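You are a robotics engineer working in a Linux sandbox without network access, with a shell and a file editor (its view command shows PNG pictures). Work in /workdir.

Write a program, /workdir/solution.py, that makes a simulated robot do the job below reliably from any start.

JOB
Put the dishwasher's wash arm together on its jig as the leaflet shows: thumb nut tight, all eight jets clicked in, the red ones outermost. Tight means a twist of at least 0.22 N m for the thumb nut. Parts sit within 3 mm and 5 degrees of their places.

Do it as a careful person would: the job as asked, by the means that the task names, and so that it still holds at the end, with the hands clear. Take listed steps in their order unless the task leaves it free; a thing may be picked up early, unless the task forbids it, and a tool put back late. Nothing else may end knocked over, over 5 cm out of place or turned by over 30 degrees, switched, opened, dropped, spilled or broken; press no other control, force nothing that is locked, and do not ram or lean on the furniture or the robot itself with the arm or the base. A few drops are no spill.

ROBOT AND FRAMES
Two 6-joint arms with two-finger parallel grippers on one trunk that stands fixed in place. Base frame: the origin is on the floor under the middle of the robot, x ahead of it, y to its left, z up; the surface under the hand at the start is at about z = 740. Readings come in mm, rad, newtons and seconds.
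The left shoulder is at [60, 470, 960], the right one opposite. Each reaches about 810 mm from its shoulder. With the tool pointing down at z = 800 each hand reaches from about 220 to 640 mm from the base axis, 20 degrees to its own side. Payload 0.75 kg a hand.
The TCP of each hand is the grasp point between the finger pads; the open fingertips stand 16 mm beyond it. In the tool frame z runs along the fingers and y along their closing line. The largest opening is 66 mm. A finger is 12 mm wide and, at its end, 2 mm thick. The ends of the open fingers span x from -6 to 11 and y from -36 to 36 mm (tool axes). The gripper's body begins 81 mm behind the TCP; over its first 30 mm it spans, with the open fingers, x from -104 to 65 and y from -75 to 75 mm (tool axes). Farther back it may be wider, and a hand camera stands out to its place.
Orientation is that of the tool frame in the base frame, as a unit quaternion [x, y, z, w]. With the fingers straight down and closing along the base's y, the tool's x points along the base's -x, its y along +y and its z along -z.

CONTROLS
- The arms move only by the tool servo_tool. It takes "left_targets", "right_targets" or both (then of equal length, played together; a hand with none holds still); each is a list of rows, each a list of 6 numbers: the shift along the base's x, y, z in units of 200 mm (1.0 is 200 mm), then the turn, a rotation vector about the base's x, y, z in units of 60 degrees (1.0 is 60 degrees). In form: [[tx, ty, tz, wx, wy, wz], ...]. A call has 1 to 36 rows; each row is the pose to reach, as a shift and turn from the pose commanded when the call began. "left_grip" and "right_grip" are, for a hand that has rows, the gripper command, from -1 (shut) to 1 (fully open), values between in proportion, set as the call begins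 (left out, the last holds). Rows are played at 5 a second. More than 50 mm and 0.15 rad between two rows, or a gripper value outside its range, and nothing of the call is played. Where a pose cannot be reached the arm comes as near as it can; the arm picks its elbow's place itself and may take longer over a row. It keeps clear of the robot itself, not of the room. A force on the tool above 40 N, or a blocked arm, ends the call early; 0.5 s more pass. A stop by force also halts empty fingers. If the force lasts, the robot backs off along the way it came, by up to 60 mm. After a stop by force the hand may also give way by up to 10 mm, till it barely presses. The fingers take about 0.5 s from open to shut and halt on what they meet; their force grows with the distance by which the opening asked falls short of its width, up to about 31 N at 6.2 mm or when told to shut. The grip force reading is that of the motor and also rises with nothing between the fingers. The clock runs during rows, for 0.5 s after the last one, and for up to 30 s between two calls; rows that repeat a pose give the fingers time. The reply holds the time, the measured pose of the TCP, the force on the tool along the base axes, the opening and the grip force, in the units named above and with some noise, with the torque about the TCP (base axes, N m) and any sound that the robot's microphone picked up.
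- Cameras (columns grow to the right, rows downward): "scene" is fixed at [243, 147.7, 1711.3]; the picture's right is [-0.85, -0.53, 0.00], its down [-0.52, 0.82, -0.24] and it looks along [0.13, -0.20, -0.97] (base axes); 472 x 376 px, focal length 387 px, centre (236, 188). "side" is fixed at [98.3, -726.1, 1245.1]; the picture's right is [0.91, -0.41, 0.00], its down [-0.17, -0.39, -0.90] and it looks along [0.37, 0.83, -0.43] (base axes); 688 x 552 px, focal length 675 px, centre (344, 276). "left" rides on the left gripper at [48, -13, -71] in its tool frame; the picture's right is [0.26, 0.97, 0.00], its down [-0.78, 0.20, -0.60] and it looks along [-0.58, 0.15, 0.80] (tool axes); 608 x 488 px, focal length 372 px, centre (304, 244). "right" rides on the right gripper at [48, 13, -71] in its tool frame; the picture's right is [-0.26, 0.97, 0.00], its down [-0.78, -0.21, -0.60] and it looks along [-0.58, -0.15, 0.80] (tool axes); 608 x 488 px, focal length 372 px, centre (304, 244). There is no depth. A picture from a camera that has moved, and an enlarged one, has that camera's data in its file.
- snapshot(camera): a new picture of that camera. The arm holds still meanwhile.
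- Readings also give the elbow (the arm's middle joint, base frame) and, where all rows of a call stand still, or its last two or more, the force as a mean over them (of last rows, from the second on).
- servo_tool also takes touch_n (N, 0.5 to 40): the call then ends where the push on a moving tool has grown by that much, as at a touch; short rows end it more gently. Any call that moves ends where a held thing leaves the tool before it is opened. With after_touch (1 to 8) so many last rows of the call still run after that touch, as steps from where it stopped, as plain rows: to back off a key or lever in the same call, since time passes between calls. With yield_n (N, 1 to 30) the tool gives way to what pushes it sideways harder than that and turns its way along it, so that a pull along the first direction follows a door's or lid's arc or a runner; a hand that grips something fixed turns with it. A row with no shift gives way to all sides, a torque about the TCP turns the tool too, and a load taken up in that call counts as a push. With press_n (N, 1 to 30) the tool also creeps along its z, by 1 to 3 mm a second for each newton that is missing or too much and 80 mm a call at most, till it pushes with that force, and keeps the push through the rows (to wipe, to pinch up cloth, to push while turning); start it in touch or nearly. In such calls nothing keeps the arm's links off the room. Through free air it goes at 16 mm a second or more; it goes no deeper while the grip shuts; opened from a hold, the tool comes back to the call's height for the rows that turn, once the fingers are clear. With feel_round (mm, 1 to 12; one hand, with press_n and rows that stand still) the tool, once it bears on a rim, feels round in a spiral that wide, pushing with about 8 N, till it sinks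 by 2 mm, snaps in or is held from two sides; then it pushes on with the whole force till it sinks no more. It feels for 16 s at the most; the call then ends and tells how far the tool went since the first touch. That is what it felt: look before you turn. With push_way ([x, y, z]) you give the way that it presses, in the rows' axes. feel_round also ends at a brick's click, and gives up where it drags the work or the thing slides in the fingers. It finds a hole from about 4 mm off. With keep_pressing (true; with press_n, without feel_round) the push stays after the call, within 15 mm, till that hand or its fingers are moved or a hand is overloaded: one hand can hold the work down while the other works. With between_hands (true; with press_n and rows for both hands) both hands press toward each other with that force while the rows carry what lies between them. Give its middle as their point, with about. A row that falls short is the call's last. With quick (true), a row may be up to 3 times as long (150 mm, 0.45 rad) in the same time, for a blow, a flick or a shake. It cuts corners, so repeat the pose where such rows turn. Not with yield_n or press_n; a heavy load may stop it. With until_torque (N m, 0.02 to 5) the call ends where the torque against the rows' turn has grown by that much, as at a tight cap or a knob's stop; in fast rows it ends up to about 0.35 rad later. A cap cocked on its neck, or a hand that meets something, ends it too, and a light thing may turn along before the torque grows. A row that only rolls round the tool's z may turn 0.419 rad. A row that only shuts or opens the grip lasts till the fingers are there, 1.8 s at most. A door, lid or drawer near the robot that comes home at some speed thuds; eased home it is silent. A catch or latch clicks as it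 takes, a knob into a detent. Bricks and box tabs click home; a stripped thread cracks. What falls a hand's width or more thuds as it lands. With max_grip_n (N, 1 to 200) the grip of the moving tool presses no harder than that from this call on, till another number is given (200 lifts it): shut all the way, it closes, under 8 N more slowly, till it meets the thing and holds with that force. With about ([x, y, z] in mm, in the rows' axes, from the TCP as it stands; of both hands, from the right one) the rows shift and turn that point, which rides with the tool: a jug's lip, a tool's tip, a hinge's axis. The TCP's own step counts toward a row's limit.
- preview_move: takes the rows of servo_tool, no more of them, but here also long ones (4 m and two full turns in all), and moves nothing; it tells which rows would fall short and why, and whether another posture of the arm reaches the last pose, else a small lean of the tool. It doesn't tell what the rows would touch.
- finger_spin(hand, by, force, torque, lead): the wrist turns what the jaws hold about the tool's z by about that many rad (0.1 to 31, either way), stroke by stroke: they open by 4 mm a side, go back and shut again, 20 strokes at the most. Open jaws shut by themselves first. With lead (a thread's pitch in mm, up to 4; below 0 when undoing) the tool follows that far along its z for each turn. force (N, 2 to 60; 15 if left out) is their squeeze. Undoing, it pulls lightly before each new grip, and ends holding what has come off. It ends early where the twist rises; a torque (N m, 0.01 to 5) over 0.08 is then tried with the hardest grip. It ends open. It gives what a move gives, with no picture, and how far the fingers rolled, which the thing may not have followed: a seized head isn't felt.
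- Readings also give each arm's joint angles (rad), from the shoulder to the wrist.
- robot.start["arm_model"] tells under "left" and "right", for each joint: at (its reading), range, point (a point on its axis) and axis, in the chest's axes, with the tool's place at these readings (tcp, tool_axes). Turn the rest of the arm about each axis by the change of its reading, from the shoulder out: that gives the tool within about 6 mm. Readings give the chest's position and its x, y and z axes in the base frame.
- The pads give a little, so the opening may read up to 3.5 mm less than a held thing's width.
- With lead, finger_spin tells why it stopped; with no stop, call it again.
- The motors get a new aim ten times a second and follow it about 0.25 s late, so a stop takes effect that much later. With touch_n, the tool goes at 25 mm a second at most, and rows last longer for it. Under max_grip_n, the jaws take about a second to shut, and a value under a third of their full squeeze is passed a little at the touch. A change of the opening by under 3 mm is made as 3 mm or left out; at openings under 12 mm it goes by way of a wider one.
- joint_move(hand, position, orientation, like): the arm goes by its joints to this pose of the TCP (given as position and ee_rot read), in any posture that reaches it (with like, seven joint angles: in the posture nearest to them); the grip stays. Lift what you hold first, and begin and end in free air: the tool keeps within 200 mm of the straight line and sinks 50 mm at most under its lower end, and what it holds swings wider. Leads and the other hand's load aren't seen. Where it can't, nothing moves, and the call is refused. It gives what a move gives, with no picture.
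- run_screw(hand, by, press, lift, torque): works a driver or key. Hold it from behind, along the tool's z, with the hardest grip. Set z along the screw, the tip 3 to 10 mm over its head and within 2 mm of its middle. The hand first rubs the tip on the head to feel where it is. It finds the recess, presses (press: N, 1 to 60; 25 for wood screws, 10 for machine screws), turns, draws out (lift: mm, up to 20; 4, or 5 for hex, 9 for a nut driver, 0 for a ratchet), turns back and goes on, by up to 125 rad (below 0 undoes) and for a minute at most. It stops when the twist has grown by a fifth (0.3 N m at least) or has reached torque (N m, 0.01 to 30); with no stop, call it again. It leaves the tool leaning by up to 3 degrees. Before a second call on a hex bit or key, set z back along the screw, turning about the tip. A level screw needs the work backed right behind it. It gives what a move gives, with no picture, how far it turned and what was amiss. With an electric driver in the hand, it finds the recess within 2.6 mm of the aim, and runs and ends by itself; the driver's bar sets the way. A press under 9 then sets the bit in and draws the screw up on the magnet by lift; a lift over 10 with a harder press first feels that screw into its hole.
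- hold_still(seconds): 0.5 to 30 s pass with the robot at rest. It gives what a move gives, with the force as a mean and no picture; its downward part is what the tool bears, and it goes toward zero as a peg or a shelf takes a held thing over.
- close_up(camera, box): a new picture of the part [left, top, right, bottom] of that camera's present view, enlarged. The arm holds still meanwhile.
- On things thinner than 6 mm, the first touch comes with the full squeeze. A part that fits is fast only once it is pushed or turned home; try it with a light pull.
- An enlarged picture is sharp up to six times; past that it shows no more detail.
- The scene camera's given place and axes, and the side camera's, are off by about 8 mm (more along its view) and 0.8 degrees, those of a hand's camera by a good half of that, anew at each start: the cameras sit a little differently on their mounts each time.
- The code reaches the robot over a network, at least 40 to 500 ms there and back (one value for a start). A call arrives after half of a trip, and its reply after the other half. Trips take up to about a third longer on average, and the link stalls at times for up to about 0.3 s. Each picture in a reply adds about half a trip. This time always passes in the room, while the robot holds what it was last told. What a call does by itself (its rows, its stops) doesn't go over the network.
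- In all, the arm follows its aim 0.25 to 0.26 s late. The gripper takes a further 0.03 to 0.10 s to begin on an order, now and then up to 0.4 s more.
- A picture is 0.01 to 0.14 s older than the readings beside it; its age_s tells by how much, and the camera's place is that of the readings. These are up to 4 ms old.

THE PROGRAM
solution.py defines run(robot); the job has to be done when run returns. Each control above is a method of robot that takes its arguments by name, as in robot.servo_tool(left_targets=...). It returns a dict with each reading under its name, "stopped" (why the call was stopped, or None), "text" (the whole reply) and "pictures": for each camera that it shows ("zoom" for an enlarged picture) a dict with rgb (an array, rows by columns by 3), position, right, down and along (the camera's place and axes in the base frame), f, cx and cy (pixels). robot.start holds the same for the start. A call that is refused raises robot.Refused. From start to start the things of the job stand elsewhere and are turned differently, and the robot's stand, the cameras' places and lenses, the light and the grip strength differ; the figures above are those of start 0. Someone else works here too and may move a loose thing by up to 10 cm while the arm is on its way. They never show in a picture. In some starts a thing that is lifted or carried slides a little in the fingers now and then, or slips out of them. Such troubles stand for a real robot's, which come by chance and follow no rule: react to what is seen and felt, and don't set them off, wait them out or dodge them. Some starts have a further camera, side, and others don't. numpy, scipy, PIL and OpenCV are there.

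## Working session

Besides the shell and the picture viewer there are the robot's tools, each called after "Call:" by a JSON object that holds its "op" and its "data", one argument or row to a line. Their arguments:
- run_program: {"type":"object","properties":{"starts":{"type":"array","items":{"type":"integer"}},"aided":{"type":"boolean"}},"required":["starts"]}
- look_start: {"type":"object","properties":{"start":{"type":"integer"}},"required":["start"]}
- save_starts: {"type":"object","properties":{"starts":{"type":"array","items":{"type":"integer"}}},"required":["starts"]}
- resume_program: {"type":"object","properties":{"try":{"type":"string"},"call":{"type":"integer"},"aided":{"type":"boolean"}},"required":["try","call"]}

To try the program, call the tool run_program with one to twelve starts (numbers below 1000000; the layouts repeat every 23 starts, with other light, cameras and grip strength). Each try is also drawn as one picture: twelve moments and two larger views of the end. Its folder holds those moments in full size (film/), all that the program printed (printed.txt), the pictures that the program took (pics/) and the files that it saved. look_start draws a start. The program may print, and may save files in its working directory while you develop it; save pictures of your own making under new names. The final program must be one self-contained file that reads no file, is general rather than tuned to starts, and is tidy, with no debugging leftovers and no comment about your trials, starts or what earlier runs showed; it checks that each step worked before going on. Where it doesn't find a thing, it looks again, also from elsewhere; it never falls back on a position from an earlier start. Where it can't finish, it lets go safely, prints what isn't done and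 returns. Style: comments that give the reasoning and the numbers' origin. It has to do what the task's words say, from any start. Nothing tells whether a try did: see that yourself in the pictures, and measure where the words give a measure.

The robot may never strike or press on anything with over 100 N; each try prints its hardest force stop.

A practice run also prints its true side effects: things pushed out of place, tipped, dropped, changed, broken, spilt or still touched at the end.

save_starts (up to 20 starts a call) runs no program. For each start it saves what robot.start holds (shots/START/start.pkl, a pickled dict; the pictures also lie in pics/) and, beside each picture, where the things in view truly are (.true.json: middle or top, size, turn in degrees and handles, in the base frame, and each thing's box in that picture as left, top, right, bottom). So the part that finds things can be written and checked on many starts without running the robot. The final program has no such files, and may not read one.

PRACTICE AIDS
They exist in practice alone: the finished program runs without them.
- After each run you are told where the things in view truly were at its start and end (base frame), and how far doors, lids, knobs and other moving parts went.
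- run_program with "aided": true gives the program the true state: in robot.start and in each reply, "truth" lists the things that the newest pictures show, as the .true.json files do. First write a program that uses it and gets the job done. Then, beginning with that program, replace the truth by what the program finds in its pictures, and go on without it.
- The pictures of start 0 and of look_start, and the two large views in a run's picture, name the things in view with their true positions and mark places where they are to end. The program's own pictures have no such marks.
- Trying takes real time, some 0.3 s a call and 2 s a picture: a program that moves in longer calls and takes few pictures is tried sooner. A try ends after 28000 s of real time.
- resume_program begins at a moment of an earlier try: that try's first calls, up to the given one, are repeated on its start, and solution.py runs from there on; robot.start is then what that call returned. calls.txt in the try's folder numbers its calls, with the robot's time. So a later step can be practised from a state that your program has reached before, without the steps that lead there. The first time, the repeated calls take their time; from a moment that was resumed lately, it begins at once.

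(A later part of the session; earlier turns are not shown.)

```bash
cd /workdir; ls; ls src dev; wc -l src/*.py
```

```text
dev
pics
runs
shots
solution.py
src
src_bak10
src_bak6
src_bak7
src_bak8
src_bak9
start0
dev:
L
S
T
__pycache__
an1.py
an2.py
an3.py
an4.py
an5.py
an6.py
b1.py
b2.py
b3.py
b4.py
build.py
c1.py
c2.py
c3.py
c4.py
c4b.py
c5.py
c5b.py
c6.py
c7.py
cal1.pkl
cal1.py
cal2.py
cp.txt
d2.py
d3.py
devhook.py
diag.py
drv.py
e1.py
e10.py
e11.py
e12.py
e13.py
e2.py
e20.py
e21.py
e22.py
e23.py
e24.py
e3.py
e30.py
e31.py
e4.py
e5.py
e6.py
e7.py
e8.py
e9.py
ed.py
fing.pkl
fing1.py
fing2.py
full.py
geo.pkl
geo1.py
geo2.py
geo3.py
h1.py
h2.py
h3.py
h4.py
h5.py
h6.py
h7.py
held.pkl
k1.py
kin.py
lib.py
m.png
m2.png
m_right.png
m_scene.png
m_side.png
map0.pkl
map1.pkl
map10.pkl
map11.pkl
map2.pkl
map3.pkl
map4.pkl
map5.pkl
map6.pkl
map7.pkl
map8.pkl
map9.pkl
mm.py
mont.py
mt.py
pr.py
rp.py
set
sim.out
sim.py
surv.py
t1.py
t2.py
t3.py
t4.py
t5.py
truth.py
v_034_start25.pkl
v_034_start30.pkl
v_034_start46.pkl
v_034_start52.pkl
vis0.py
w1.py
w2.py
w3.py
w4.py
w5.py
w6.py
w7.py
w8.py

src:
p1_base.py
p2_shapes.py
p3_vision.py
p4_arm.py
p5_survey.py
p6_bench.py
p7_plan.py
p8_moves.py
p9_job.py
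    85 src/p1_base.py
   210 src/p2_shapes.py
   202 src/p3_vision.py
   384 src/p4_arm.py
   231 src/p5_survey.py
   192 src/p6_bench.py
   240 src/p7_plan.py
   226 src/p8_moves.py
   384 src/p9_job.py
  2154 total
```

```bash
cd /workdir; cat src/p1_base.py src/p2_shapes.py
```

```text
import copy
import itertools

import cv2
import numpy as np
from scipy.spatial import ConvexHull
from scipy.spatial.transform import Rotation

X_AXIS, Y_AXIS, UP = np.eye(3)
DEG = np.pi / 180


def log(*a, **k): pass
def state(*a, **k): pass
def checkpoint(*a, **k): pass


# ---------------------------------------------------------------- poses (4 x 4 matrices, mm)

def unit(v):
    return np.asarray(v, float) / (np.linalg.norm(v) + 1e-12)


def turn(vector):
    """Rotation matrix of a rotation vector."""
    return cv2.Rodrigues(np.array(vector, float).reshape(3))[0]


def turn_of(R):
    """Rotation vector of a rotation matrix."""
    return Rotation.from_matrix(R).as_rotvec()


def angle_between(a, b):
    return float(np.arccos(np.clip(unit(a) @ unit(b), -1, 1)))


def heading(angle):
    return np.array([np.cos(angle), np.sin(angle), 0.0])


def pose(p=(0, 0, 0), R=None):
    T = np.eye(4)
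    T[:3, 3] = p
    if R is not None:
        T[:3, :3] = R
    return T


def inverse(T):
    return pose(-T[:3, :3].T @ T[:3, 3], T[:3, :3].T)


def apply(T, points):
    return np.asarray(points, float) @ T[:3, :3].T + T[:3, 3]


def nudged(T, step):
    """T shifted by step[:3] and turned about its own origin by step[3:] (outer axes)."""
    return pose(T[:3, 3] + step[:3], turn(step[3:]) @ T[:3, :3])


def shifted(T, shift):
    return pose(T[:3, 3] + shift, T[:3, :3])


def step_between(A, B):
    """The step for which nudged(A, step) is B."""
    return np.r_[B[:3, 3] - A[:3, 3], turn_of(B[:3, :3] @ A[:3, :3].T)]


def turned_about(T, point, vector):
    R = turn(vector)
    return pose(point + R @ (T[:3, 3] - point), R @ T[:3, :3])


def axes_along(z, y=None):
    """Right-handed axes with this z, and a y as near to the given one as can be."""
    z = unit(z)
    if y is None:
        y = np.cross(UP, z) if abs(z[2]) < 0.9 else Y_AXIS
    x = unit(np.cross(y, z))
    return np.column_stack([x, np.cross(z, x), z])


# ---------------------------------------------------------------- shapes of the things

class Shape:
    """What a thing shows (edges, sampled each mm) and what it fills (convex solids)."""

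    def __init__(self):
        self.edges = np.zeros((0, 7))      # point, tangent, count along the edge
        self.cones = []                    # (z0, r0, z1, r1): their outline depends on the eye
        self.solids = []                   # planes (n, d), inside where n.x + d < 0
        self.hulls = []                    # the corners of each solid
        self.bore = None                   # (z0, z1, r) of a hole that one can see through
        self.corners = np.zeros((0, 3))

    def line(self, a, b):
        self.edges = np.vstack([self.edges, line_samples(a, b)])
        return self

    def circle(self, z, r, x=0.0, y=0.0):
        n = max(12, int(2 * np.pi * r))
        a = np.arange(n) * 2 * np.pi / n
        self.edges = np.vstack([self.edges, np.column_stack(
            [x + r * np.cos(a), y + r * np.sin(a), np.full(n, z), -np.sin(a), np.cos(a), 0 * a, np.arange(n)])])
        return self

    def rectangle(self, z, hx, hy, x=0.0, rounding=0.0):
        for s in (-1, 1):
            self.line([x - hx + rounding, s * hy, z], [x + hx - rounding, s * hy, z])
            self.line([x + s * hx, rounding - hy, z], [x + s * hx, hy - rounding, z])
        return self

    def hull(self, points):
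        planes = ConvexHull(points).equations
        self.solids.append(planes[np.unique(np.round(planes, 4), axis=0, return_index=True)[1]])
        self.hulls.append(points)
        self.corners = np.vstack(self.hulls)
        self.low, self.high = self.corners.min(0), self.corners.max(0)
        return self

    def box(self, xs, ys, zs):
        return self.hull(np.array([[x, y, z] for x in xs for y in ys for z in zs], float))

    def lathe(self, profile, rims):
        """A round, convex piece about z from (z, radius) pairs; rims lists those that show as a circle."""
        a = np.arange(16) * np.pi / 8
        self.hull(np.array([[r * np.cos(t), r * np.sin(t), z] for z, r in profile for t in a]))
        self.cones += [(*low, *high) for low, high in zip(profile, profile[1:])]
        for i in rims:
            self.circle(*profile[i])
        return self

    def bored(self, z0, z1, r):
        """Seen from above, a round part's tilt shows best in where the lower end of its bore lies."""
        self.bore = z0, z1, r
        return self.circle(z0, r)

    def skin(self, spacing):
        """Points all over its surface."""
        points = []
        for corners in self.hulls:
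            for a, b, c in corners[ConvexHull(corners).simplices]:
                n = int(2 * max(np.linalg.norm([a - b, b - c, c - a], axis=1)) / spacing) + 1
                i, j = np.triu_indices(n + 1)
                points.append(a + np.outer(i, b - a) / n + np.outer(n - j, c - a) / n)
        points = np.vstack(points)
        return np.vstack([self.corners, points[np.unique(np.round(points / spacing), axis=0, return_index=True)[1]]])

    def samples(self, eye):
        """All edge samples as seen from eye (own frame): the fixed ones and the round outlines."""
        out = [self.edges]
        for z0, r0, z1, r1 in self.cones:
            cosine = (r0 + (r1 - r0) / (z1 - z0) * (eye[2] - z0)) / (np.hypot(*eye[:2]) + 1e-9)
            if abs(cosine) < 1:
                for s in (-1, 1):
                    u = heading(np.arctan2(eye[1], eye[0]) + s * np.arccos(cosine))
                    out.append(line_samples(r0 * u + z0 * UP, r1 * u + z1 * UP))
        return np.vstack(out)


def line_samples(a, b):
    a, b = np.array(a, float), np.array(b, float)
    n = max(1, int(np.linalg.norm(b - a)))
    k = np.arange(n)
    return np.column_stack([a + np.outer((k + 0.5) / n, b - a), np.tile(unit(b - a), (n, 1)), k])


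# The dimensions (mm) were measured on enlarged pictures of the parts. Each thing has its origin
# in the middle of its underside, a jet in the middle of its head's cylinder, z from stem to tip.
HUB_TOP, FLANGE, BAR, ARM_HEIGHT, RING_HEIGHT, SPINDLE_TOP = 30.0, 8.0, 18.0, 28.0, 12.0, 91.3
BLUE_HOLES, RED_HOLES = (-118, -82, -46, 46, 82, 118), (-154, 154)
JET_RADIUS, JET_END, JET_SHOULDER, JET_TIP = 8.5, -16.5, -6.5, 11.5


def jig_shape():
    s = Shape().box((-114.2, 114.2), (-34.4, 34.4), (0, 6)).rectangle(6, 114.2, 34.4)
    s.lathe([(6, 20), (HUB_TOP, 20)], [1]).lathe([(HUB_TOP, 4.9), (90, 4.9), (SPINDLE_TOP, 4)], [0, 2])
    for x in (-98, 98):
        s.box((x - 4.3, x + 4.3), (-23, 23), (6, 37.5)).rectangle(6, 4.3, 23, x)
        for side in (-1, 1):
            s.circle(8, 3.9, np.sign(x) * 60, side * 25)
            s.hull(np.array([[x + dx, side * y, z] for dx in (-4.3, 4.3) for y in (16.6, 23) for z in (37.5, 45)]
                            + [[x + dx, side * y, 51.4] for dx in (-2.5, 2.5) for y in (20.5, 23)]))
            for dx in (-4.3, 4.3):
                s.line([x + dx, side * 23, 6], [x + dx, side * 23, 45])
                s.line([x + dx, side * 16.6, 37.5], [x + dx, side * 16.6, 45])
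            s.line([x + side * 4.3, -16.6, 37.5], [x + side * 4.3, 16.6, 37.5])
    return s


def arm_shape():
    s = Shape().box((-172, 172), (-16, 16), (0, BAR)).rectangle(BAR, 172, 15.8, rounding=8)
    s.lathe([(BAR, 15.8), (ARM_HEIGHT, 15.8)], [1]).circle(ARM_HEIGHT, 10.35)
    for x in BLUE_HOLES + RED_HOLES:
        s.circle(BAR, 6.05 if x in RED_HOLES else 4.63, x)
    return s


def drainer_shape():
    s = Shape().box((-90, 90), (-42, 42), (0, 16)).rectangle(16, 90, 42).rectangle(0, 90, 42)
    for x in (-70.5, -23.5, 23.5, 70.5):       # the holes that look the same either way round
        s.circle(16, 5.03, x, np.sign(x) * 23.5)
    return s


def jet_shape(stem):
    return (Shape().lathe([(JET_END, stem - 1.38), (JET_END + 2.5, stem), (JET_SHOULDER, stem)], [0])
            .lathe([(JET_SHOULDER, JET_RADIUS), (6.5, JET_RADIUS), (JET_TIP, 5.0)], [0, 1, 2]))


SHAPES = {
    "jig": jig_shape(),
    "wash arm": arm_shape(),
    "drainer": drainer_shape(),
    "mat": Shape().box((-256, 256), (-190, 190), (-3, -1)).rectangle(0, 256, 190, rounding=16),
    "tray": Shape().box((-63, 63), (-53, 53), (0, 31)),
    "bush": Shape().lathe([(0, 17), (FLANGE, 17)], [0, 1]).lathe([(FLANGE, 9), (32.6, 9), (34, 7.8)], [1])
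    .circle(34, 5.3),
    "thrust ring": Shape().lathe([(0, 16), (RING_HEIGHT, 16)], [0, 1]).circle(RING_HEIGHT, 6.1)
    .bored(0.8, 11.2, 5.3),
    "thumb nut": Shape().lathe([(0, 11), (6, 11)], [0]).lathe([(6, 17.3), (18, 16.8)], [0, 1]).circle(18, 6.3)
    .bored(0.6, 17, 5),
    "blue jet": jet_shape(4.5),
    "red jet": jet_shape(6.05),
}


def finger_corners(gap, side, back):
    """Corners of a finger's section, back mm behind its end, in the tool frame.

    The finger is a wedge; the slopes were fitted to its outline in the hand camera."""
    return np.array([[x, side * (gap / 2 + y), 16 - back]
                     for x in (FINGER_X - 5 - 0.384 * back, FINGER_X + 5 + 0.192 * back)
                     for y in (0.108 * back - 0.07, 1.4 + 0.445 * back)])


FINGER_X = 4.2


def finger_shape(gap):
    s = Shape()
    for side in (-1, 1):
        end, middle, root = (finger_corners(gap, side, back) for back in (0, 42, 58))
        s.hull(np.vstack([end, middle]))
        # The rounded root bulges toward the camera; it only hides, its outline isn't used.
        s.hull(np.vstack([middle] + [root + [dx, 0, dz] for dx in (0, 9) for dz in (4, -14)]))
        s.line(end[0], middle[0]).line(end[3], middle[3]).line(end[0], end[2]).line(end[1], end[3])
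    return s


def hand_skins():
    """Points on one finger (shut, on the +y side) and on the rest of the hand, in the tool frame.

    The body's boxes were read off pictures of the hand: rail, wrist, the block at -x, the camera."""
    finger = Shape().hull(np.vstack([finger_corners(0, 1, back) for back in (0, 30)])).skin(2.5)
    root = Shape().hull(np.vstack([finger_corners(0, 1, back) for back in (30, 52)])).box((-22, 24), (4, 28), (-70, -36))
    body = (Shape().box((-24, 24), (-76, 76), (-102, -66)).box((-30, 26), (-32, 32), (-215, -102))
            .box((-108, -60), (-24, 24), (-140, -92)).box((-60, -30), (-20, 20), (-140, -108))
            .box((24, 66), (-24, 24), (-94, -66)))
    return np.vstack([finger, root.skin(7)]), body.skin(11), body.corners


FINGER_SKIN, BODY_SKIN, BODY_CORNERS = hand_skins()


class Thing:
    def __init__(self, kind, T, shape=None):
        self.kind, self.T, self.shape = kind, T, shape or SHAPES[kind]
        self.fitted = False                # sits in its place of the assembly

    @property
    def p(self):
        return self.T[:3, 3]

    @property
    def axis(self):
        return self.T[:3, 2]

    def moved(self, T):
        """A stand-in of this thing at another pose."""
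        return Thing(self.kind, T, self.shape)

    def ball(self):
        low, high = self.shape.low, self.shape.high
        return apply(self.T, (low + high) / 2), np.linalg.norm(high - low) / 2

    def distance(self, points):
        """About how far the points are outside it (below 0: inside)."""
        local = apply(inverse(self.T), points)
        return np.min([(local @ P[:, :3].T + P[:, 3]).max(-1) for P in self.shape.solids], axis=0)
```

```bash
cd /workdir; cat src/p9_job.py
```

```text
# ---------------------------------------------------------------- the assembly

# For each part on the spindle: its height on the jig, and the height at which it first meets a close fit
# (the spindle's top; for the wash arm, the top of the bush).
STACK = {"bush": (HUB_TOP, SPINDLE_TOP), "wash arm": (HUB_TOP + FLANGE, HUB_TOP + 34),
         "thrust ring": (HUB_TOP + FLANGE + ARM_HEIGHT, SPINDLE_TOP),
         "thumb nut": (HUB_TOP + FLANGE + ARM_HEIGHT + RING_HEIGHT, SPINDLE_TOP)}
HOLES = {"blue jet": BLUE_HOLES, "red jet": RED_HOLES}
TOPS = {"bush": FLANGE, "wash arm": ARM_HEIGHT, "thrust ring": RING_HEIGHT, "thumb nut": 18.0,
        "blue jet": JET_TIP, "red jet": JET_TIP}       # the heights of the faces to press on
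PITCH, THREAD = 1.5, 9.3               # the nut sinks 1.5 mm a turn, 9.3 mm from where it first rests
TWIST = 0.35                           # N m as read: the 0.22 asked for, 0.05 of joint friction, and a margin


class Job(Hands):
    def __init__(self, robot):
        super().__init__(robot)
        self.tight = False
        # Room is made before these two parts: at first, and once the wash arm no longer lies in the way.
        self.clearings = {"bush": 0, "thrust ring": 0}

    def goals(self, kind):
        """The places that are still to be filled with this kind."""
        if kind in STACK:
            return [self.bench.one("jig").T @ pose(STACK[kind][0] * UP)]
        bar = self.bench.one("wash arm")
        level = bar.T if bar.fitted else self.goals("wash arm")[0]
        places = [level @ pose([x, 0, BAR - JET_SHOULDER]) for x in HOLES[kind]]
        return [T for T in places if all(np.linalg.norm(t.p - T[:3, 3]) > 15 for t in self.bench.all(*JETS, fitted=True))]

    def rises(self, kind):
        """Heights over its goal at which a thing may have come to rest, the right one first."""
        if kind in JETS:
            return [0, 3.5, 7]
        return np.r_[THREAD * (kind == "thumb nut"), np.arange(3, SPINDLE_TOP - STACK[kind][0], 3)]

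    def loose_things(self, kind):
        if not self.bench.all(kind, fitted=False):
            raise Trouble(f"no loose {kind} is in sight")
        return self.bench.all(kind, fitted=False)

    def relay(self, plan):
        log('detour', desc(plan))
        self.pick(plan)
        self.set_down(plan.arm, [plan.place.T], plan.place.tool)

    def shove(self, plan):
        """Pushes a thing along the mat with the shut fingers."""
        arm, first = plan.arm, plan.pick.tool
        log('detour shove', plan.thing.p, first[:3, 3], plan.place.tool[:3, 3])
        arm.grip(40, wait=1)
        self.travel(arm, lookout(arm, first, first[:3, 3]))
        self.bench.look(arm)
        arm.grip(0, wait=1)
        arm.move(shifted(first, 25 * UP))
        arm.reach(first, 1.5)
        arm.move(plan.place.tool, 5)
        arm.move(shifted(arm.T, 30 * UP), 8)
        self.survey()

    def fetch(self, kind):
        """Takes a loose thing of this kind in a hold that suits its place; returns the plan."""
        bench, goals = self.bench, self.goals(kind)
        for detours_left in (2, 1, 0):
            things = self.loose_things(kind)
            plan = fitting_plan(bench, self.arms, things, goals, BEARABLE)
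            if not detours_left or plan and plan.cost < (2 if kind == "wash arm" else 1) * GOOD:
                break
            detours = (pushing_plan(bench, self.arms, t, goals) if kind == "wash arm"
                       else restaging_plan(bench, self.arms, t, goals, bench)
                       for t in sorted(things, key=lambda t: effort(bench, self.arms, t)))
            detour = next(filter(None, detours), None)
            if not detour or plan and plan.cost < detour.cost:
                break
            (self.shove if kind == "wash arm" else self.relay)(detour)
        if not plan:
            raise Trouble(f"no {kind} can be taken as it lies")
        log('plan', desc(plan))
        self.pick(plan)
        return plan

    def make_room(self, before):
        """Lays aside the parts that would be hard to take once the assembly has grown, the easiest first.

        The job can go on without it, so after five attempts it counts as done."""
        self.clearings[before] += 1
        bench, finished, next_up = self.bench, copy.copy(self.bench), copy.copy(self.bench)
        finished.things = ([t for t in bench.things if t.fitted or t.kind not in HOLDS]
                           + [Thing(kind, goal) for kind in HOLDS for goal in self.goals(kind)])
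        next_up.things = [t for t in bench.things if t.kind != "wash arm"] + [Thing("wash arm", self.goals("wash arm")[0])]
        efforts = {t: effort(bench, self.arms, t) for t in bench.all(*JETS, "thrust ring", "thumb nut", fitted=False)}
        due = [t for t in efforts if effort(finished, self.arms, t) > np.clip(efforts[t] + 1, 2.8, GOOD)]
        for thing in sorted(due, key=efforts.get):
            detour = restaging_plan(bench, self.arms, thing, self.goals(thing.kind), next_up)
            if detour:
                self.relay(detour)
        self.clearings[before] = 5

    # --- putting a thing into its fit

    def tool_for(self, arm, goal):
        """The tool pose that puts the held thing at goal; a round thing keeps its present turn."""
        now = arm.T @ arm.in_hand
        if arm.held.kind != "wash arm":
            goal = pose(goal[:3, 3], axes_along(goal[:3, 2], now[:3, 1]))
        return goal @ inverse(arm.in_hand)

    def line_up(self, arm, stand, height):
        """Looks at the held thing and its goal in one picture, and brings it over the goal, never upward.

        Returns the stand, which is chosen anew if the thing has swung in the fingers."""
        for _ in range(4):
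            self.see_held(arm, self.bench.look(arm)[0])
            miss = step_between(arm.T, shifted(self.tool_for(arm, stand.T), height * UP))
            log('line up', miss * [1, 1, 1, 57, 57, 57])
            if np.hypot(*miss[:2]) < 4 and np.linalg.norm(miss[3:]) < 0.04:
                return stand
            if angle_between(self.tool_for(arm, stand.T)[:3, 2], stand.tool[:3, 2]) > 4 * DEG:
                stand = self.stand_for_held(arm, [stand.T], stand.tool)
                self.travel(arm, shifted(stand.tool, max(height + 10, height - miss[2]) * UP))
            else:
                arm.move(shifted(self.tool_for(arm, stand.T), max(height, height - miss[2] - 6) * UP), 6)
        raise Trouble(f"the {arm.held.kind} doesn't line up with its place")

    def lower(self, arm, goal, entry, *push):
        """Lowers the held thing into its fit, which begins entry mm over the goal, and pushes it on (see press)."""
        tool, on_rim = self.tool_for(arm, goal), 0
        for _ in range(60):
            height, felt = arm.T[2, 3] - tool[2, 3], arm.reading("wrist_force")[2]
            aside = np.linalg.norm((arm.T - tool)[:2, 3])
            if height < entry - 2.2:
                return arm.press(tool, arm.in_hand[:3, 3], *push)
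            if felt > TOUCH and height < entry + 3:
                # It stands on the rim: slide to the middle, and then round it in growing circles.
                on_rim += 1
                if on_rim > 20:
                    break
                arm.steer(shifted(tool, 0.15 * max(on_rim - 3, 0) * heading(on_rim) + (height + (felt - 6) / 2) * UP), 1)
            else:
                careful = 0.7 if aside > 0.8 + max(height - entry, 0) / 3 else 2 if height < entry + 7 else 4
                arm.steer(shifted(tool, -10 * UP), careful)
            log('lower', on_rim, state(arm, goal))
        raise Trouble(f"the {arm.held.kind} doesn't find its way in")

    def confirm(self, arm, thing, goal, rises):
        """Looks for a thing in its place, close under the hand, and corrects the map."""
        self.bench.things.remove(thing)
        seen = self.bench.find_in_place(arm.view(), thing.kind, [goal], rises, arm.masks())
        if not seen:
            raise Trouble(f"the {thing.kind} isn't in its place")
        thing.T = seen.T
        self.bench.things.append(thing)

    def press_home(self, thing, goal):
        """Presses on a thing that has stopped short of goal in its fit, with the ends of the fingers: shut
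        on a jet's tip, else to both sides of the spindle. A jet clicks; a stacked part's height is felt."""
        bench, jet = self.bench, thing.kind in JETS
        thing.T = shifted(goal, (thing.p[2] - goal[2, 3]) * UP)
        plan = (fitting_plan(bench, [arm for arm in self.arms if not arm.parked], [thing], [], GOOD)
                or fitting_plan(bench, self.arms, [thing], [], BEARABLE))
        if not plan:
            raise Trouble(f"the {thing.kind} is out of reach for pressing")
        arm, tool = plan.arm, plan.pick.tool
        arm.grip(40, wait=1)
        self.travel(arm, shifted(tool, 32 * UP))
        bench.look(arm)
        if jet:
            self.confirm(arm, thing, goal, self.rises(thing.kind))
        arm.grip(0 if jet else 23.5, wait=2)
        # The hand leans, so the lower edge of the fingers' ends is what touches.
        edge = np.array([FINGER_X - 5 * np.clip(10 * tool[2, 0], -1, 1), 0, 16])
        tool = shifted(tool, apply(thing.T, TOPS[thing.kind] * UP) - apply(tool, edge))
        home, arm.snapped = shifted(tool, min(goal[2, 3] - thing.p[2], 0) * UP), False
        # Seen from afar, a stacked part's height may be 8 mm off.
        arm.reach(shifted(tool, (1.5 if jet else 9) * UP), early=5)
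        # Such fits take 25 N at most; the robot stops by itself at 40.
        borne, short = arm.press(home, edge, 34, -np.inf if jet else 1), arm.T[2, 3] - home[2, 3]
        log('pressed', borne, short)
        arm.move(shifted(arm.T, 25 * UP), 8)
        if jet and not arm.snapped:            # it may have clicked before, unheard
            arm.grip(40)
            self.confirm(arm, thing, goal, self.rises(thing.kind))
            done = borne > 32 and thing.p[2] < goal[2, 3] + 0.5
        elif not jet and (borne < TOUCH or short < -4):
            raise Trouble(f"the {thing.kind} isn't felt in its place")
        else:
            thing.T, done = shifted(goal, max(short, 0) * UP), jet or short < 2.5
        if not done:
            bench.failures.append(plan.pick.tool)
            raise Rethink(f"the {thing.kind} doesn't go home")

    def thread_on(self, kind):
        """Brings a part down the spindle, as far as it goes under the push that the fingers' friction allows."""
        level, rim = STACK[kind]
        plan = self.fetch(kind)
        arm, stand = plan.arm, self.stand_for_held(plan.arm, [plan.place.T], plan.place.tool)
        self.travel(arm, shifted(stand.tool, (SPINDLE_TOP - level + 20) * UP))
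        checkpoint(kind + ' over', self, plan)
        stand = self.line_up(arm, stand, SPINDLE_TOP - level + 8)
        if rim < SPINDLE_TOP:
            arm.move(shifted(self.tool_for(arm, stand.T), (rim - level + 14) * UP), 6)
            stand = self.line_up(arm, stand, rim - level + 8)
        arm.snapped = False
        self.lower(arm, stand.T, rim - level, 16, self.rises(kind)[0] + 2)
        self.let_go(arm, stand.gap)
        self.confirm(arm, plan.thing, stand.T, self.rises(kind))

    def stack(self, kind):
        thing, goal = self.loose_things(kind)[0], shifted(self.goals(kind)[0], self.rises(kind)[0] * UP)
        if np.linalg.norm((thing.T - goal)[:2, 3]) > 3 or thing.p[2] > TABLE + STACK[kind][1] - 1:
            self.thread_on(kind)
        if thing.p[2] > goal[2, 3] + 2.5:
            checkpoint('stuck', self)
            self.press_home(thing, goal)
        thing.T, thing.fitted = goal, True

    # --- the thumb nut

    def nut_stroke(self, nut):
        """The arm, its first tool pose and the angle of the best stroke about the spindle.

        A hand that has to lean to reach the nut swings round it, and can do so only on the near side."""
        best, angles = (0, None, None, 0), np.arange(0, 720, 10) * DEG
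        for hold in HOLDS[nut.kind]:
            tools = np.array([pose(nut.p, turn(-a * UP)) for a in angles]) @ inverse(hold.in_hand)
            for arm in self.arms:
                q = arm.kinematics.joints(tools)
                offset = pose(arm.calibration.error(q[arm.kinematics.slack(q).argmax()])[:3])
                if arm.kinematics.slack(arm.kinematics.joints(inverse(offset) @ tools)).max() < 0.03:
                    continue
                q, run = np.tile([arm.joints_for(T) for T in tools[:36]], (2, 1)), 0
                for i, free in enumerate(arm.kinematics.slack(q) > 0.14):
                    run = (run + 1 if run and np.abs(q[i] - q[i - 1]).max() < 0.45 else 1) * free
                    run = min(run, 30)
                    if run - 6 * hold.cost > best[0]:
                        best = (run - 6 * hold.cost, arm, tools[i - run + 1], (run - 1.5) * 10 * DEG)
        if best[3] < 0.5:
            raise Trouble("the thumb nut is out of reach for turning")
        return best[1:]

    def twist_home(self, arm, axis):
        """Twists the gripped nut on in small steps; tells whether it bore TWIST, or what the fingers can give."""
        arm.grip(0, wait=2)
        rate = np.linalg.solve(arm.kinematics.jacobian(arm.q), np.r_[np.cross(-UP, arm.T[:3, 3] - axis), -UP])
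        twists = []
        for _ in range(16):
            # The wrist gives about 12 N m for each rad, so a step adds 0.18 N m at most.
            arm.send([arm.q + arm.lead + 0.015 * rate] * 3)
            twists.append(-np.dot(arm.reading("moment"), arm.T[:3, 2]) / -arm.T[2, 2])
            log('ramp', twists[-1], state(arm))
            if twists[-1] > TWIST or len(twists) > 5 and min(twists[-4:]) > TWIST - 0.06:
                return True
        return False

    def tighten(self, kind):
        nut = self.bench.one(kind)
        seat = self.goals(nut.kind)[0][:3, 3]
        arm, first, angle = self.nut_stroke(nut)
        log('stroke', arm.hand, angle, angle_between(first[:3, 2], -UP) / DEG)
        arm.grip(48, wait=1)
        self.travel(arm, shifted(first, 16 * UP))
        self.bench.look(arm)
        for _ in range(int(16 * np.pi / angle) + 8):
            arm.reach(first, 1.8)
            # 24 N slip at about 0.35 N m, which spares the thread when the nut lands at speed.
            arm.grip(0, 24, wait=2)
            log('gripped', arm.gap, arm.reading('grasp_force'), state(arm))
            path = [arm.nearest_joints(turned_about(first, seat, -a * UP)) for a in np.arange(0, angle, 0.13)]
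            stop = arm.play([q - path[0] + arm.q for q in path[1:]], 0, 0.5,
                            press_n=2.5, push_way=[0, 0, -1], until_torque=0.15)
            turned = (0.3 - turn_of(arm.T[:3, :3] @ first[:3, :3].T)[2]) % (2 * np.pi) - 0.3
            sunk = min(PITCH * turned / (2 * np.pi), nut.p[2] - seat[2]) * UP
            nut.T, first = shifted(nut.T, -sunk), shifted(first, -sunk)
            log('turned', turned, nut.p - seat, step_between(turned_about(first, seat, -turned * UP), arm.T)[:3], state(arm))
            # Late in a stroke the arm has no room left for the last twist; the next stroke will stop at once.
            tight = stop and "torque" in stop and turned < max(angle - 0.4, angle / 2) and self.twist_home(arm, seat)
            arm.grip(48, wait=2)
            if tight:
                arm.move(shifted(arm.T, 25 * UP), 8)
                self.confirm(arm, nut, pose(seat), np.arange(0, 12, 3))
                if nut.p[2] > seat[2] + 2.5:
                    raise Trouble("the thumb nut binds before it is down")
                nut.T, self.tight = pose(seat), True
                return
            back = np.linspace(turned, 0, int(turned / 0.13) + 2)[1:]
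            arm.follow([arm.nearest_joints(shifted(turned_about(first, seat, -a * UP), 4 * UP)) for a in back])
        raise Trouble("the thumb nut doesn't get tight")

    # --- the jets

    def plug(self, kind):
        """Brings a jet into a hole and pushes it as hard as the fingers' friction allows; returns the jet."""
        plan = self.fetch(kind)
        arm, jet = plan.arm, plan.thing
        stand = self.stand_for_held(arm, self.goals(kind), plan.place.tool)
        self.travel(arm, shifted(stand.tool, 28 * UP))
        checkpoint(kind + ' over', self, plan)
        stand, arm.snapped = self.line_up(arm, stand, JET_SHOULDER - JET_END + 8), False
        self.lower(arm, stand.T, JET_SHOULDER - JET_END, 23)
        jet.fitted = arm.snapped
        self.let_go(arm, stand.gap)
        if jet.fitted:
            jet.T = stand.T
        else:
            self.confirm(arm, jet, stand.T, self.rises(kind))
        return jet

    def insert(self, kind):
        def hole_of(jet):
            return next((T for T in self.goals(kind) if np.linalg.norm((jet.p - T[:3, 3]) * [1, 1, 0.3]) < 4), None)

        jet = next((t for t in self.loose_things(kind) if hole_of(t) is not None), None) or self.plug(kind)
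        if not jet.fitted:
            hole = hole_of(jet)
            self.press_home(jet, hole)
            jet.T, jet.fitted = hole, True

    # --- the whole job

    def open_steps(self):
        """What is still to do, in the leaflet's order."""
        steps = []
        for kind in STACK:
            steps += [("make room", self.make_room, kind)] * (self.clearings.get(kind, 5) < 5)
            steps += [(f"put the {kind} on", self.stack, kind)] * (not self.bench.all(kind, fitted=True))
        steps += [] if self.tight else [("tighten the thumb nut", self.tighten, "thumb nut")]
        return steps + [(f"click in a {kind}", self.insert, kind) for kind, count in JETS.items()
                        for _ in range(count - len(self.bench.all(kind, fitted=True)))]

    def due(self, kinds):
        """For those of the kinds that the assembly is ready for, where a thing may have slid into it."""
        ready = [kind for kind in STACK if not self.bench.all(kind, fitted=True)][:1] or JETS
        return [(kind, self.goals(kind), self.rises(kind)) for kind in ready if kind in kinds]

    def search(self):
        """Looks with the hands' cameras for what the map lacks: first at the jig, then all round it."""
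        bench, middle = self.bench, self.bench.one("jig").p
        for shift in np.array([[x, y, 0] for x in (-30, -190) for y in (0, 170, -170)] + [[-90, 320, 0]]):
            arm = min(self.arms, key=lambda a: np.linalg.norm(middle + shift - a.kinematics.shoulder))
            for T in self.outlooks(arm, middle + shift):
                if not bench.missing():
                    return
                arm.grip(60, wait=1)
                self.travel(arm, T)
                view = bench.look(arm)[0]
                for kind, goals, rises in self.due(bench.missing()):
                    bench.things += filter(None, [bench.find_in_place(view, kind, goals, rises, arm.masks())])
                bench.search(view, masks=arm.masks())
                log('searched', bench.missing())

    def take_stock(self):
        """Frees the hands, maps the bench anew and sees to it that both arms are calibrated."""
        for arm in self.arms:
            if not arm.parked:
                self.bench.failures.append(arm.T)
                self.put_aside(arm)
        # From above, a round part on the spindle looks too much like the one under it.
        self.survey(self.due(["wash arm", *JETS]))
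        for arm in self.arms:
            if not arm.calibrated:
                self.calibrate(arm)
        self.search()

    def work(self, astray=True, most=99):
        """Goes through the steps. After a mishap it takes stock and tries again, till that keeps failing."""
        failures = rethinks = 0
        while self.open_steps() and failures < 8 and most:
            name, step, kind = self.open_steps()[0]
            try:
                if astray:
                    self.take_stock()
                    checkpoint('stock', self)
                step(kind)
                failures, rethinks, astray = 0, 0, False
                most -= 1
                checkpoint('DONE ' + name, self)
            except Exception as trouble:       # a refused call or a fit gone astray is one more mishap
                log('TROUBLE', name, trouble, '' if isinstance(trouble, Trouble) else 'CRASH ' + traceback.format_exc())
                rethinks += isinstance(trouble, Rethink)
                astray = not isinstance(trouble, Rethink) or rethinks % 3 == 0
                failures += astray
        for arm in self.arms:
            self.put_aside(arm)
            self.park(arm)
```

```bash
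cd /workdir; cat dev/build.py dev/full.py dev/devhook.py dev/T dev/S
```

```text
import glob,sys
s=''.join(open(f).read() for f in sorted(glob.glob('/workdir/src/p[0-9]*.py')))
if len(sys.argv)>1: s+='\n\n'+open('/workdir/dev/devhook.py').read()+'\n\n'+open(sys.argv[1]).read()
open('/workdir/solution.py','w').write(s.rstrip()+'\n'); compile(s,'s','exec'); print(len(s.splitlines()),'lines')
def run(robot):
    H=Job(Proxy(robot))
    try: H.work()
    except Exception: log('CRASH',traceback.format_exc()); print(traceback.format_exc())
    print('open',[s[0] for s in H.open_steps()],'clock',H.bench.robot.clock)
import pickle, time, os, traceback
np.set_printoptions(precision=2,suppress=True,linewidth=200)
def dump(name,obj): pickle.dump(obj,open(name+'.pkl','wb'))
def vdict(v): return dict(rgb=v.rgb,f=v.f,cx=v.centre[0]+.5,cy=v.centre[1]+.5,position=v.given[:3,3],right=v.given[:3,0],down=v.given[:3,1],along=v.given[:3,2],T=v.T)
_n=[0]; _t0=time.time()
def log(*a,view=None,things=(),masks=()):
    tag=''
    if view is not None:
        _n[0]+=1; tag='#%03d'%_n[0]; os.makedirs('o',exist_ok=True)
        im=(255*(view.rgb[:,:,::-1]/255.)**.7).astype(np.uint8).copy()
        for ts,ms,col in((things,masks,(255,0,255)),(masks[:1],(),(0,255,255))):
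            for t in ts:
                E=visible_edges(view,t,things,ms,spacing=6)
                for u,v in view.project(apply(t.T,E[:,:3])): cv2.circle(im,(int(u*16),int(v*16)),10,col,-1,cv2.LINE_AA,4)
        cv2.putText(im,tag+' '+str(a[0]),(4,16),0,.6,(0,255,0),1); cv2.imwrite('o/%03d.jpg'%_n[0],im,[1,92])
    with open('log.txt','a') as f: print('%4.0f'%(time.time()-_t0),tag,*[('%.2f'%x if isinstance(x,float) else [round(float(y),2) for y in x] if isinstance(x,list) and x and isinstance(x[0],float) else x) for x in a],file=f)
def desc(p):
    if not p: return 'NONE'
    f=lambda s:'%.1f l%d g%d'%(s.cost,angle_between(s.tool[:3,2],-UP)/DEG,s.gap-p.hold.width)
    return '%s %s %s[%.1f: %s > %s]'%(p.thing.kind,p.thing.p.round(),p.arm.hand[0],p.cost,f(p.pick),f(p.place))
class Proxy:
    """counts calls, records them for analysis"""
    def __init__(s,r,start=None,n=0): s.r=r; s.start=start or r.start; s.Refused=r.Refused; s.n=n; s.clock=0
    def __getattr__(s,k):
        if k.startswith('__') or k=='r': raise AttributeError(k)
        f=getattr(s.r,k)
        def g(**kw):
            s.n+=1; _P[0]=s; rep=f(**kw); s.clock=rep.get('clock',s.clock)
            t=[l for l in rep['text'].splitlines() if not l.startswith(('clock','left_','right_','chest')) and 'joints allow' not in l and 'stops so far' not in l]
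            if t and k not in('snapshot','close_up'): log('   TEXT',k,' | '.join(t)[:300])
            return rep
        return g
    def __getstate__(s): return dict(start={k:v for k,v in s.start.items()},n=s.n,clock=s.clock)
    def __setstate__(s,d): s.__dict__.update(d)
_P=[None]
def _plain(o,memo):
    if id(o) in memo: return memo[id(o)]
    if isinstance(o,Shape): return ('@shape',[k for k,v in SHAPES.items() if v is o][0])
    if type(o).__name__ in('Proxy','Thing','Bench','Arm','Hands','Job','Kinematics','Calibration','Plan','Hold','Stand'):
        d={}; memo[id(o)]=r=['@obj',type(o).__name__,d]
        d.update({k:_plain(v,memo) for k,v in o.__dict__.items() if k not in('r','Refused')}); return r
    if isinstance(o,list): return [_plain(v,memo) for v in o]
    if isinstance(o,dict): return {k:_plain(v,memo) for k,v in o.items() if k!='pictures' or 'arm_model' in o}
    return o
def _back(o,memo,robot):
    if isinstance(o,tuple) and o and isinstance(o[0],str) and o[0]=='@shape': return SHAPES[o[1]]
    if isinstance(o,list) and o and isinstance(o[0],str) and o[0]=='@obj':
        if id(o) not in memo:
            x=memo[id(o)]=object.__new__(globals()[o[1]]); x.__dict__.update({k:_back(v,memo,robot) for k,v in o[2].items()})
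            if o[1]=='Proxy': x.r=robot; x.Refused=robot.Refused; _P[0]=x
        return memo[id(o)]
    if isinstance(o,list): return [_back(v,memo,robot) for v in o]
    if isinstance(o,dict): return {k:_back(v,memo,robot) for k,v in o.items()}
    return o
def checkpoint(name,*objs):
    n=_P[0].n; dump('cp%d'%n,_plain(list(objs),{})); log('CHECKPOINT',name,'call',n,'clock',_P[0].clock)
def restore(robot,path):
    o=_back(pickle.load(open(path,'rb')),{},robot); H=o[0]
    for k in('failures','doubted'): H.bench.__dict__.setdefault(k,[])
    for a in H.arms:
        for k,v in dict(calibrated=True,snapped=False,hold=None).items(): a.__dict__.setdefault(k,v)
    return o
def state(arm,goal=None,tool=False):
    T=arm.T@arm.in_hand if arm.held and not tool else arm.T
    with open('forces.txt','a') as f: print(arm.hand[0],*np.r_[arm.q,arm.lead,arm.reading('wrist_force'),arm.reading('moment')].round(5),file=f)
    s='' if goal is None else 'off %s tilt %.1f'%(T[:3,3]-goal[:3,3],angle_between(T[:3,2],goal[:3,2])/DEG)
    return '%s F %s M %s lead %s'%(s,np.array(arm.reading('wrist_force')),np.array(arm.reading('moment')),(arm.lead*1000).round())
def auto_restore(robot):
    """the checkpoint whose clock is that of the resumed moment"""
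    import glob,re
    c=robot.start['clock']
    for f in sorted(glob.glob('/workdir/runs/0[3-9]*/log.txt'),reverse=True):
        for m in re.finditer(r'CHECKPOINT .* call (\d+) clock (\S+)',open(f).read()):
            if abs(float(m[2])-c)<0.35:
                o=restore(robot,f[:-7]+'cp%s.pkl'%m[1])
                if all(np.abs(np.array(a.reading('position'))-robot.start[a.hand+'_position']).max()<3 for a in o[0].arms if not a.parked):
                    for t in o[0].bench.things:
                        if t.kind in SHAPES: t.shape=SHAPES[t.kind]
                    log('restored',f,m[1]); return o
    raise RuntimeError('no checkpoint at %s'%c)
#!/bin/bash
# only troubles
for r in "$@"; do for d in /workdir/runs/$r*; do echo "== $d $(grep -c detour $d/log.txt) detours, $(grep -c 'heard: snap' $d/log.txt) snaps"; grep -n -E 'TROUBLE|CRASH|Error|TEXT' $d/log.txt | grep -v 'heard: snap$\|torque grew' | sed 's/:.*\(TEXT servo_tool\|TROUBLE\)//; s/  */ /g; s/hand out of reach, approached as far as the arm can/OOR/; s/(1 is at the shoulder)//; s/click in a/>/; s/; the commanded.*//' | cut -c1-120 | uniq -f1 -c | sed 's/^ *1 //; s/^ *//'; done; done
#!/bin/bash
# short log: only plans and troubles
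for r in "$@"; do for d in /workdir/runs/$r*; do echo "== $d"; grep -E 'TROUBLE|CRASH|Error|TEXT|plan|detour|refound|in place|stroke' $d/log.txt | grep -v ' look \| mount \|heard: snap$' | sed 's/  */ /g; s/\[ /[/g; s/ \]/]/g; s/CHECKPOINT //; s/TEXT servo_tool //; s/\. / /g; s/\.\]/]/g' | cut -c1-130; done; done
```

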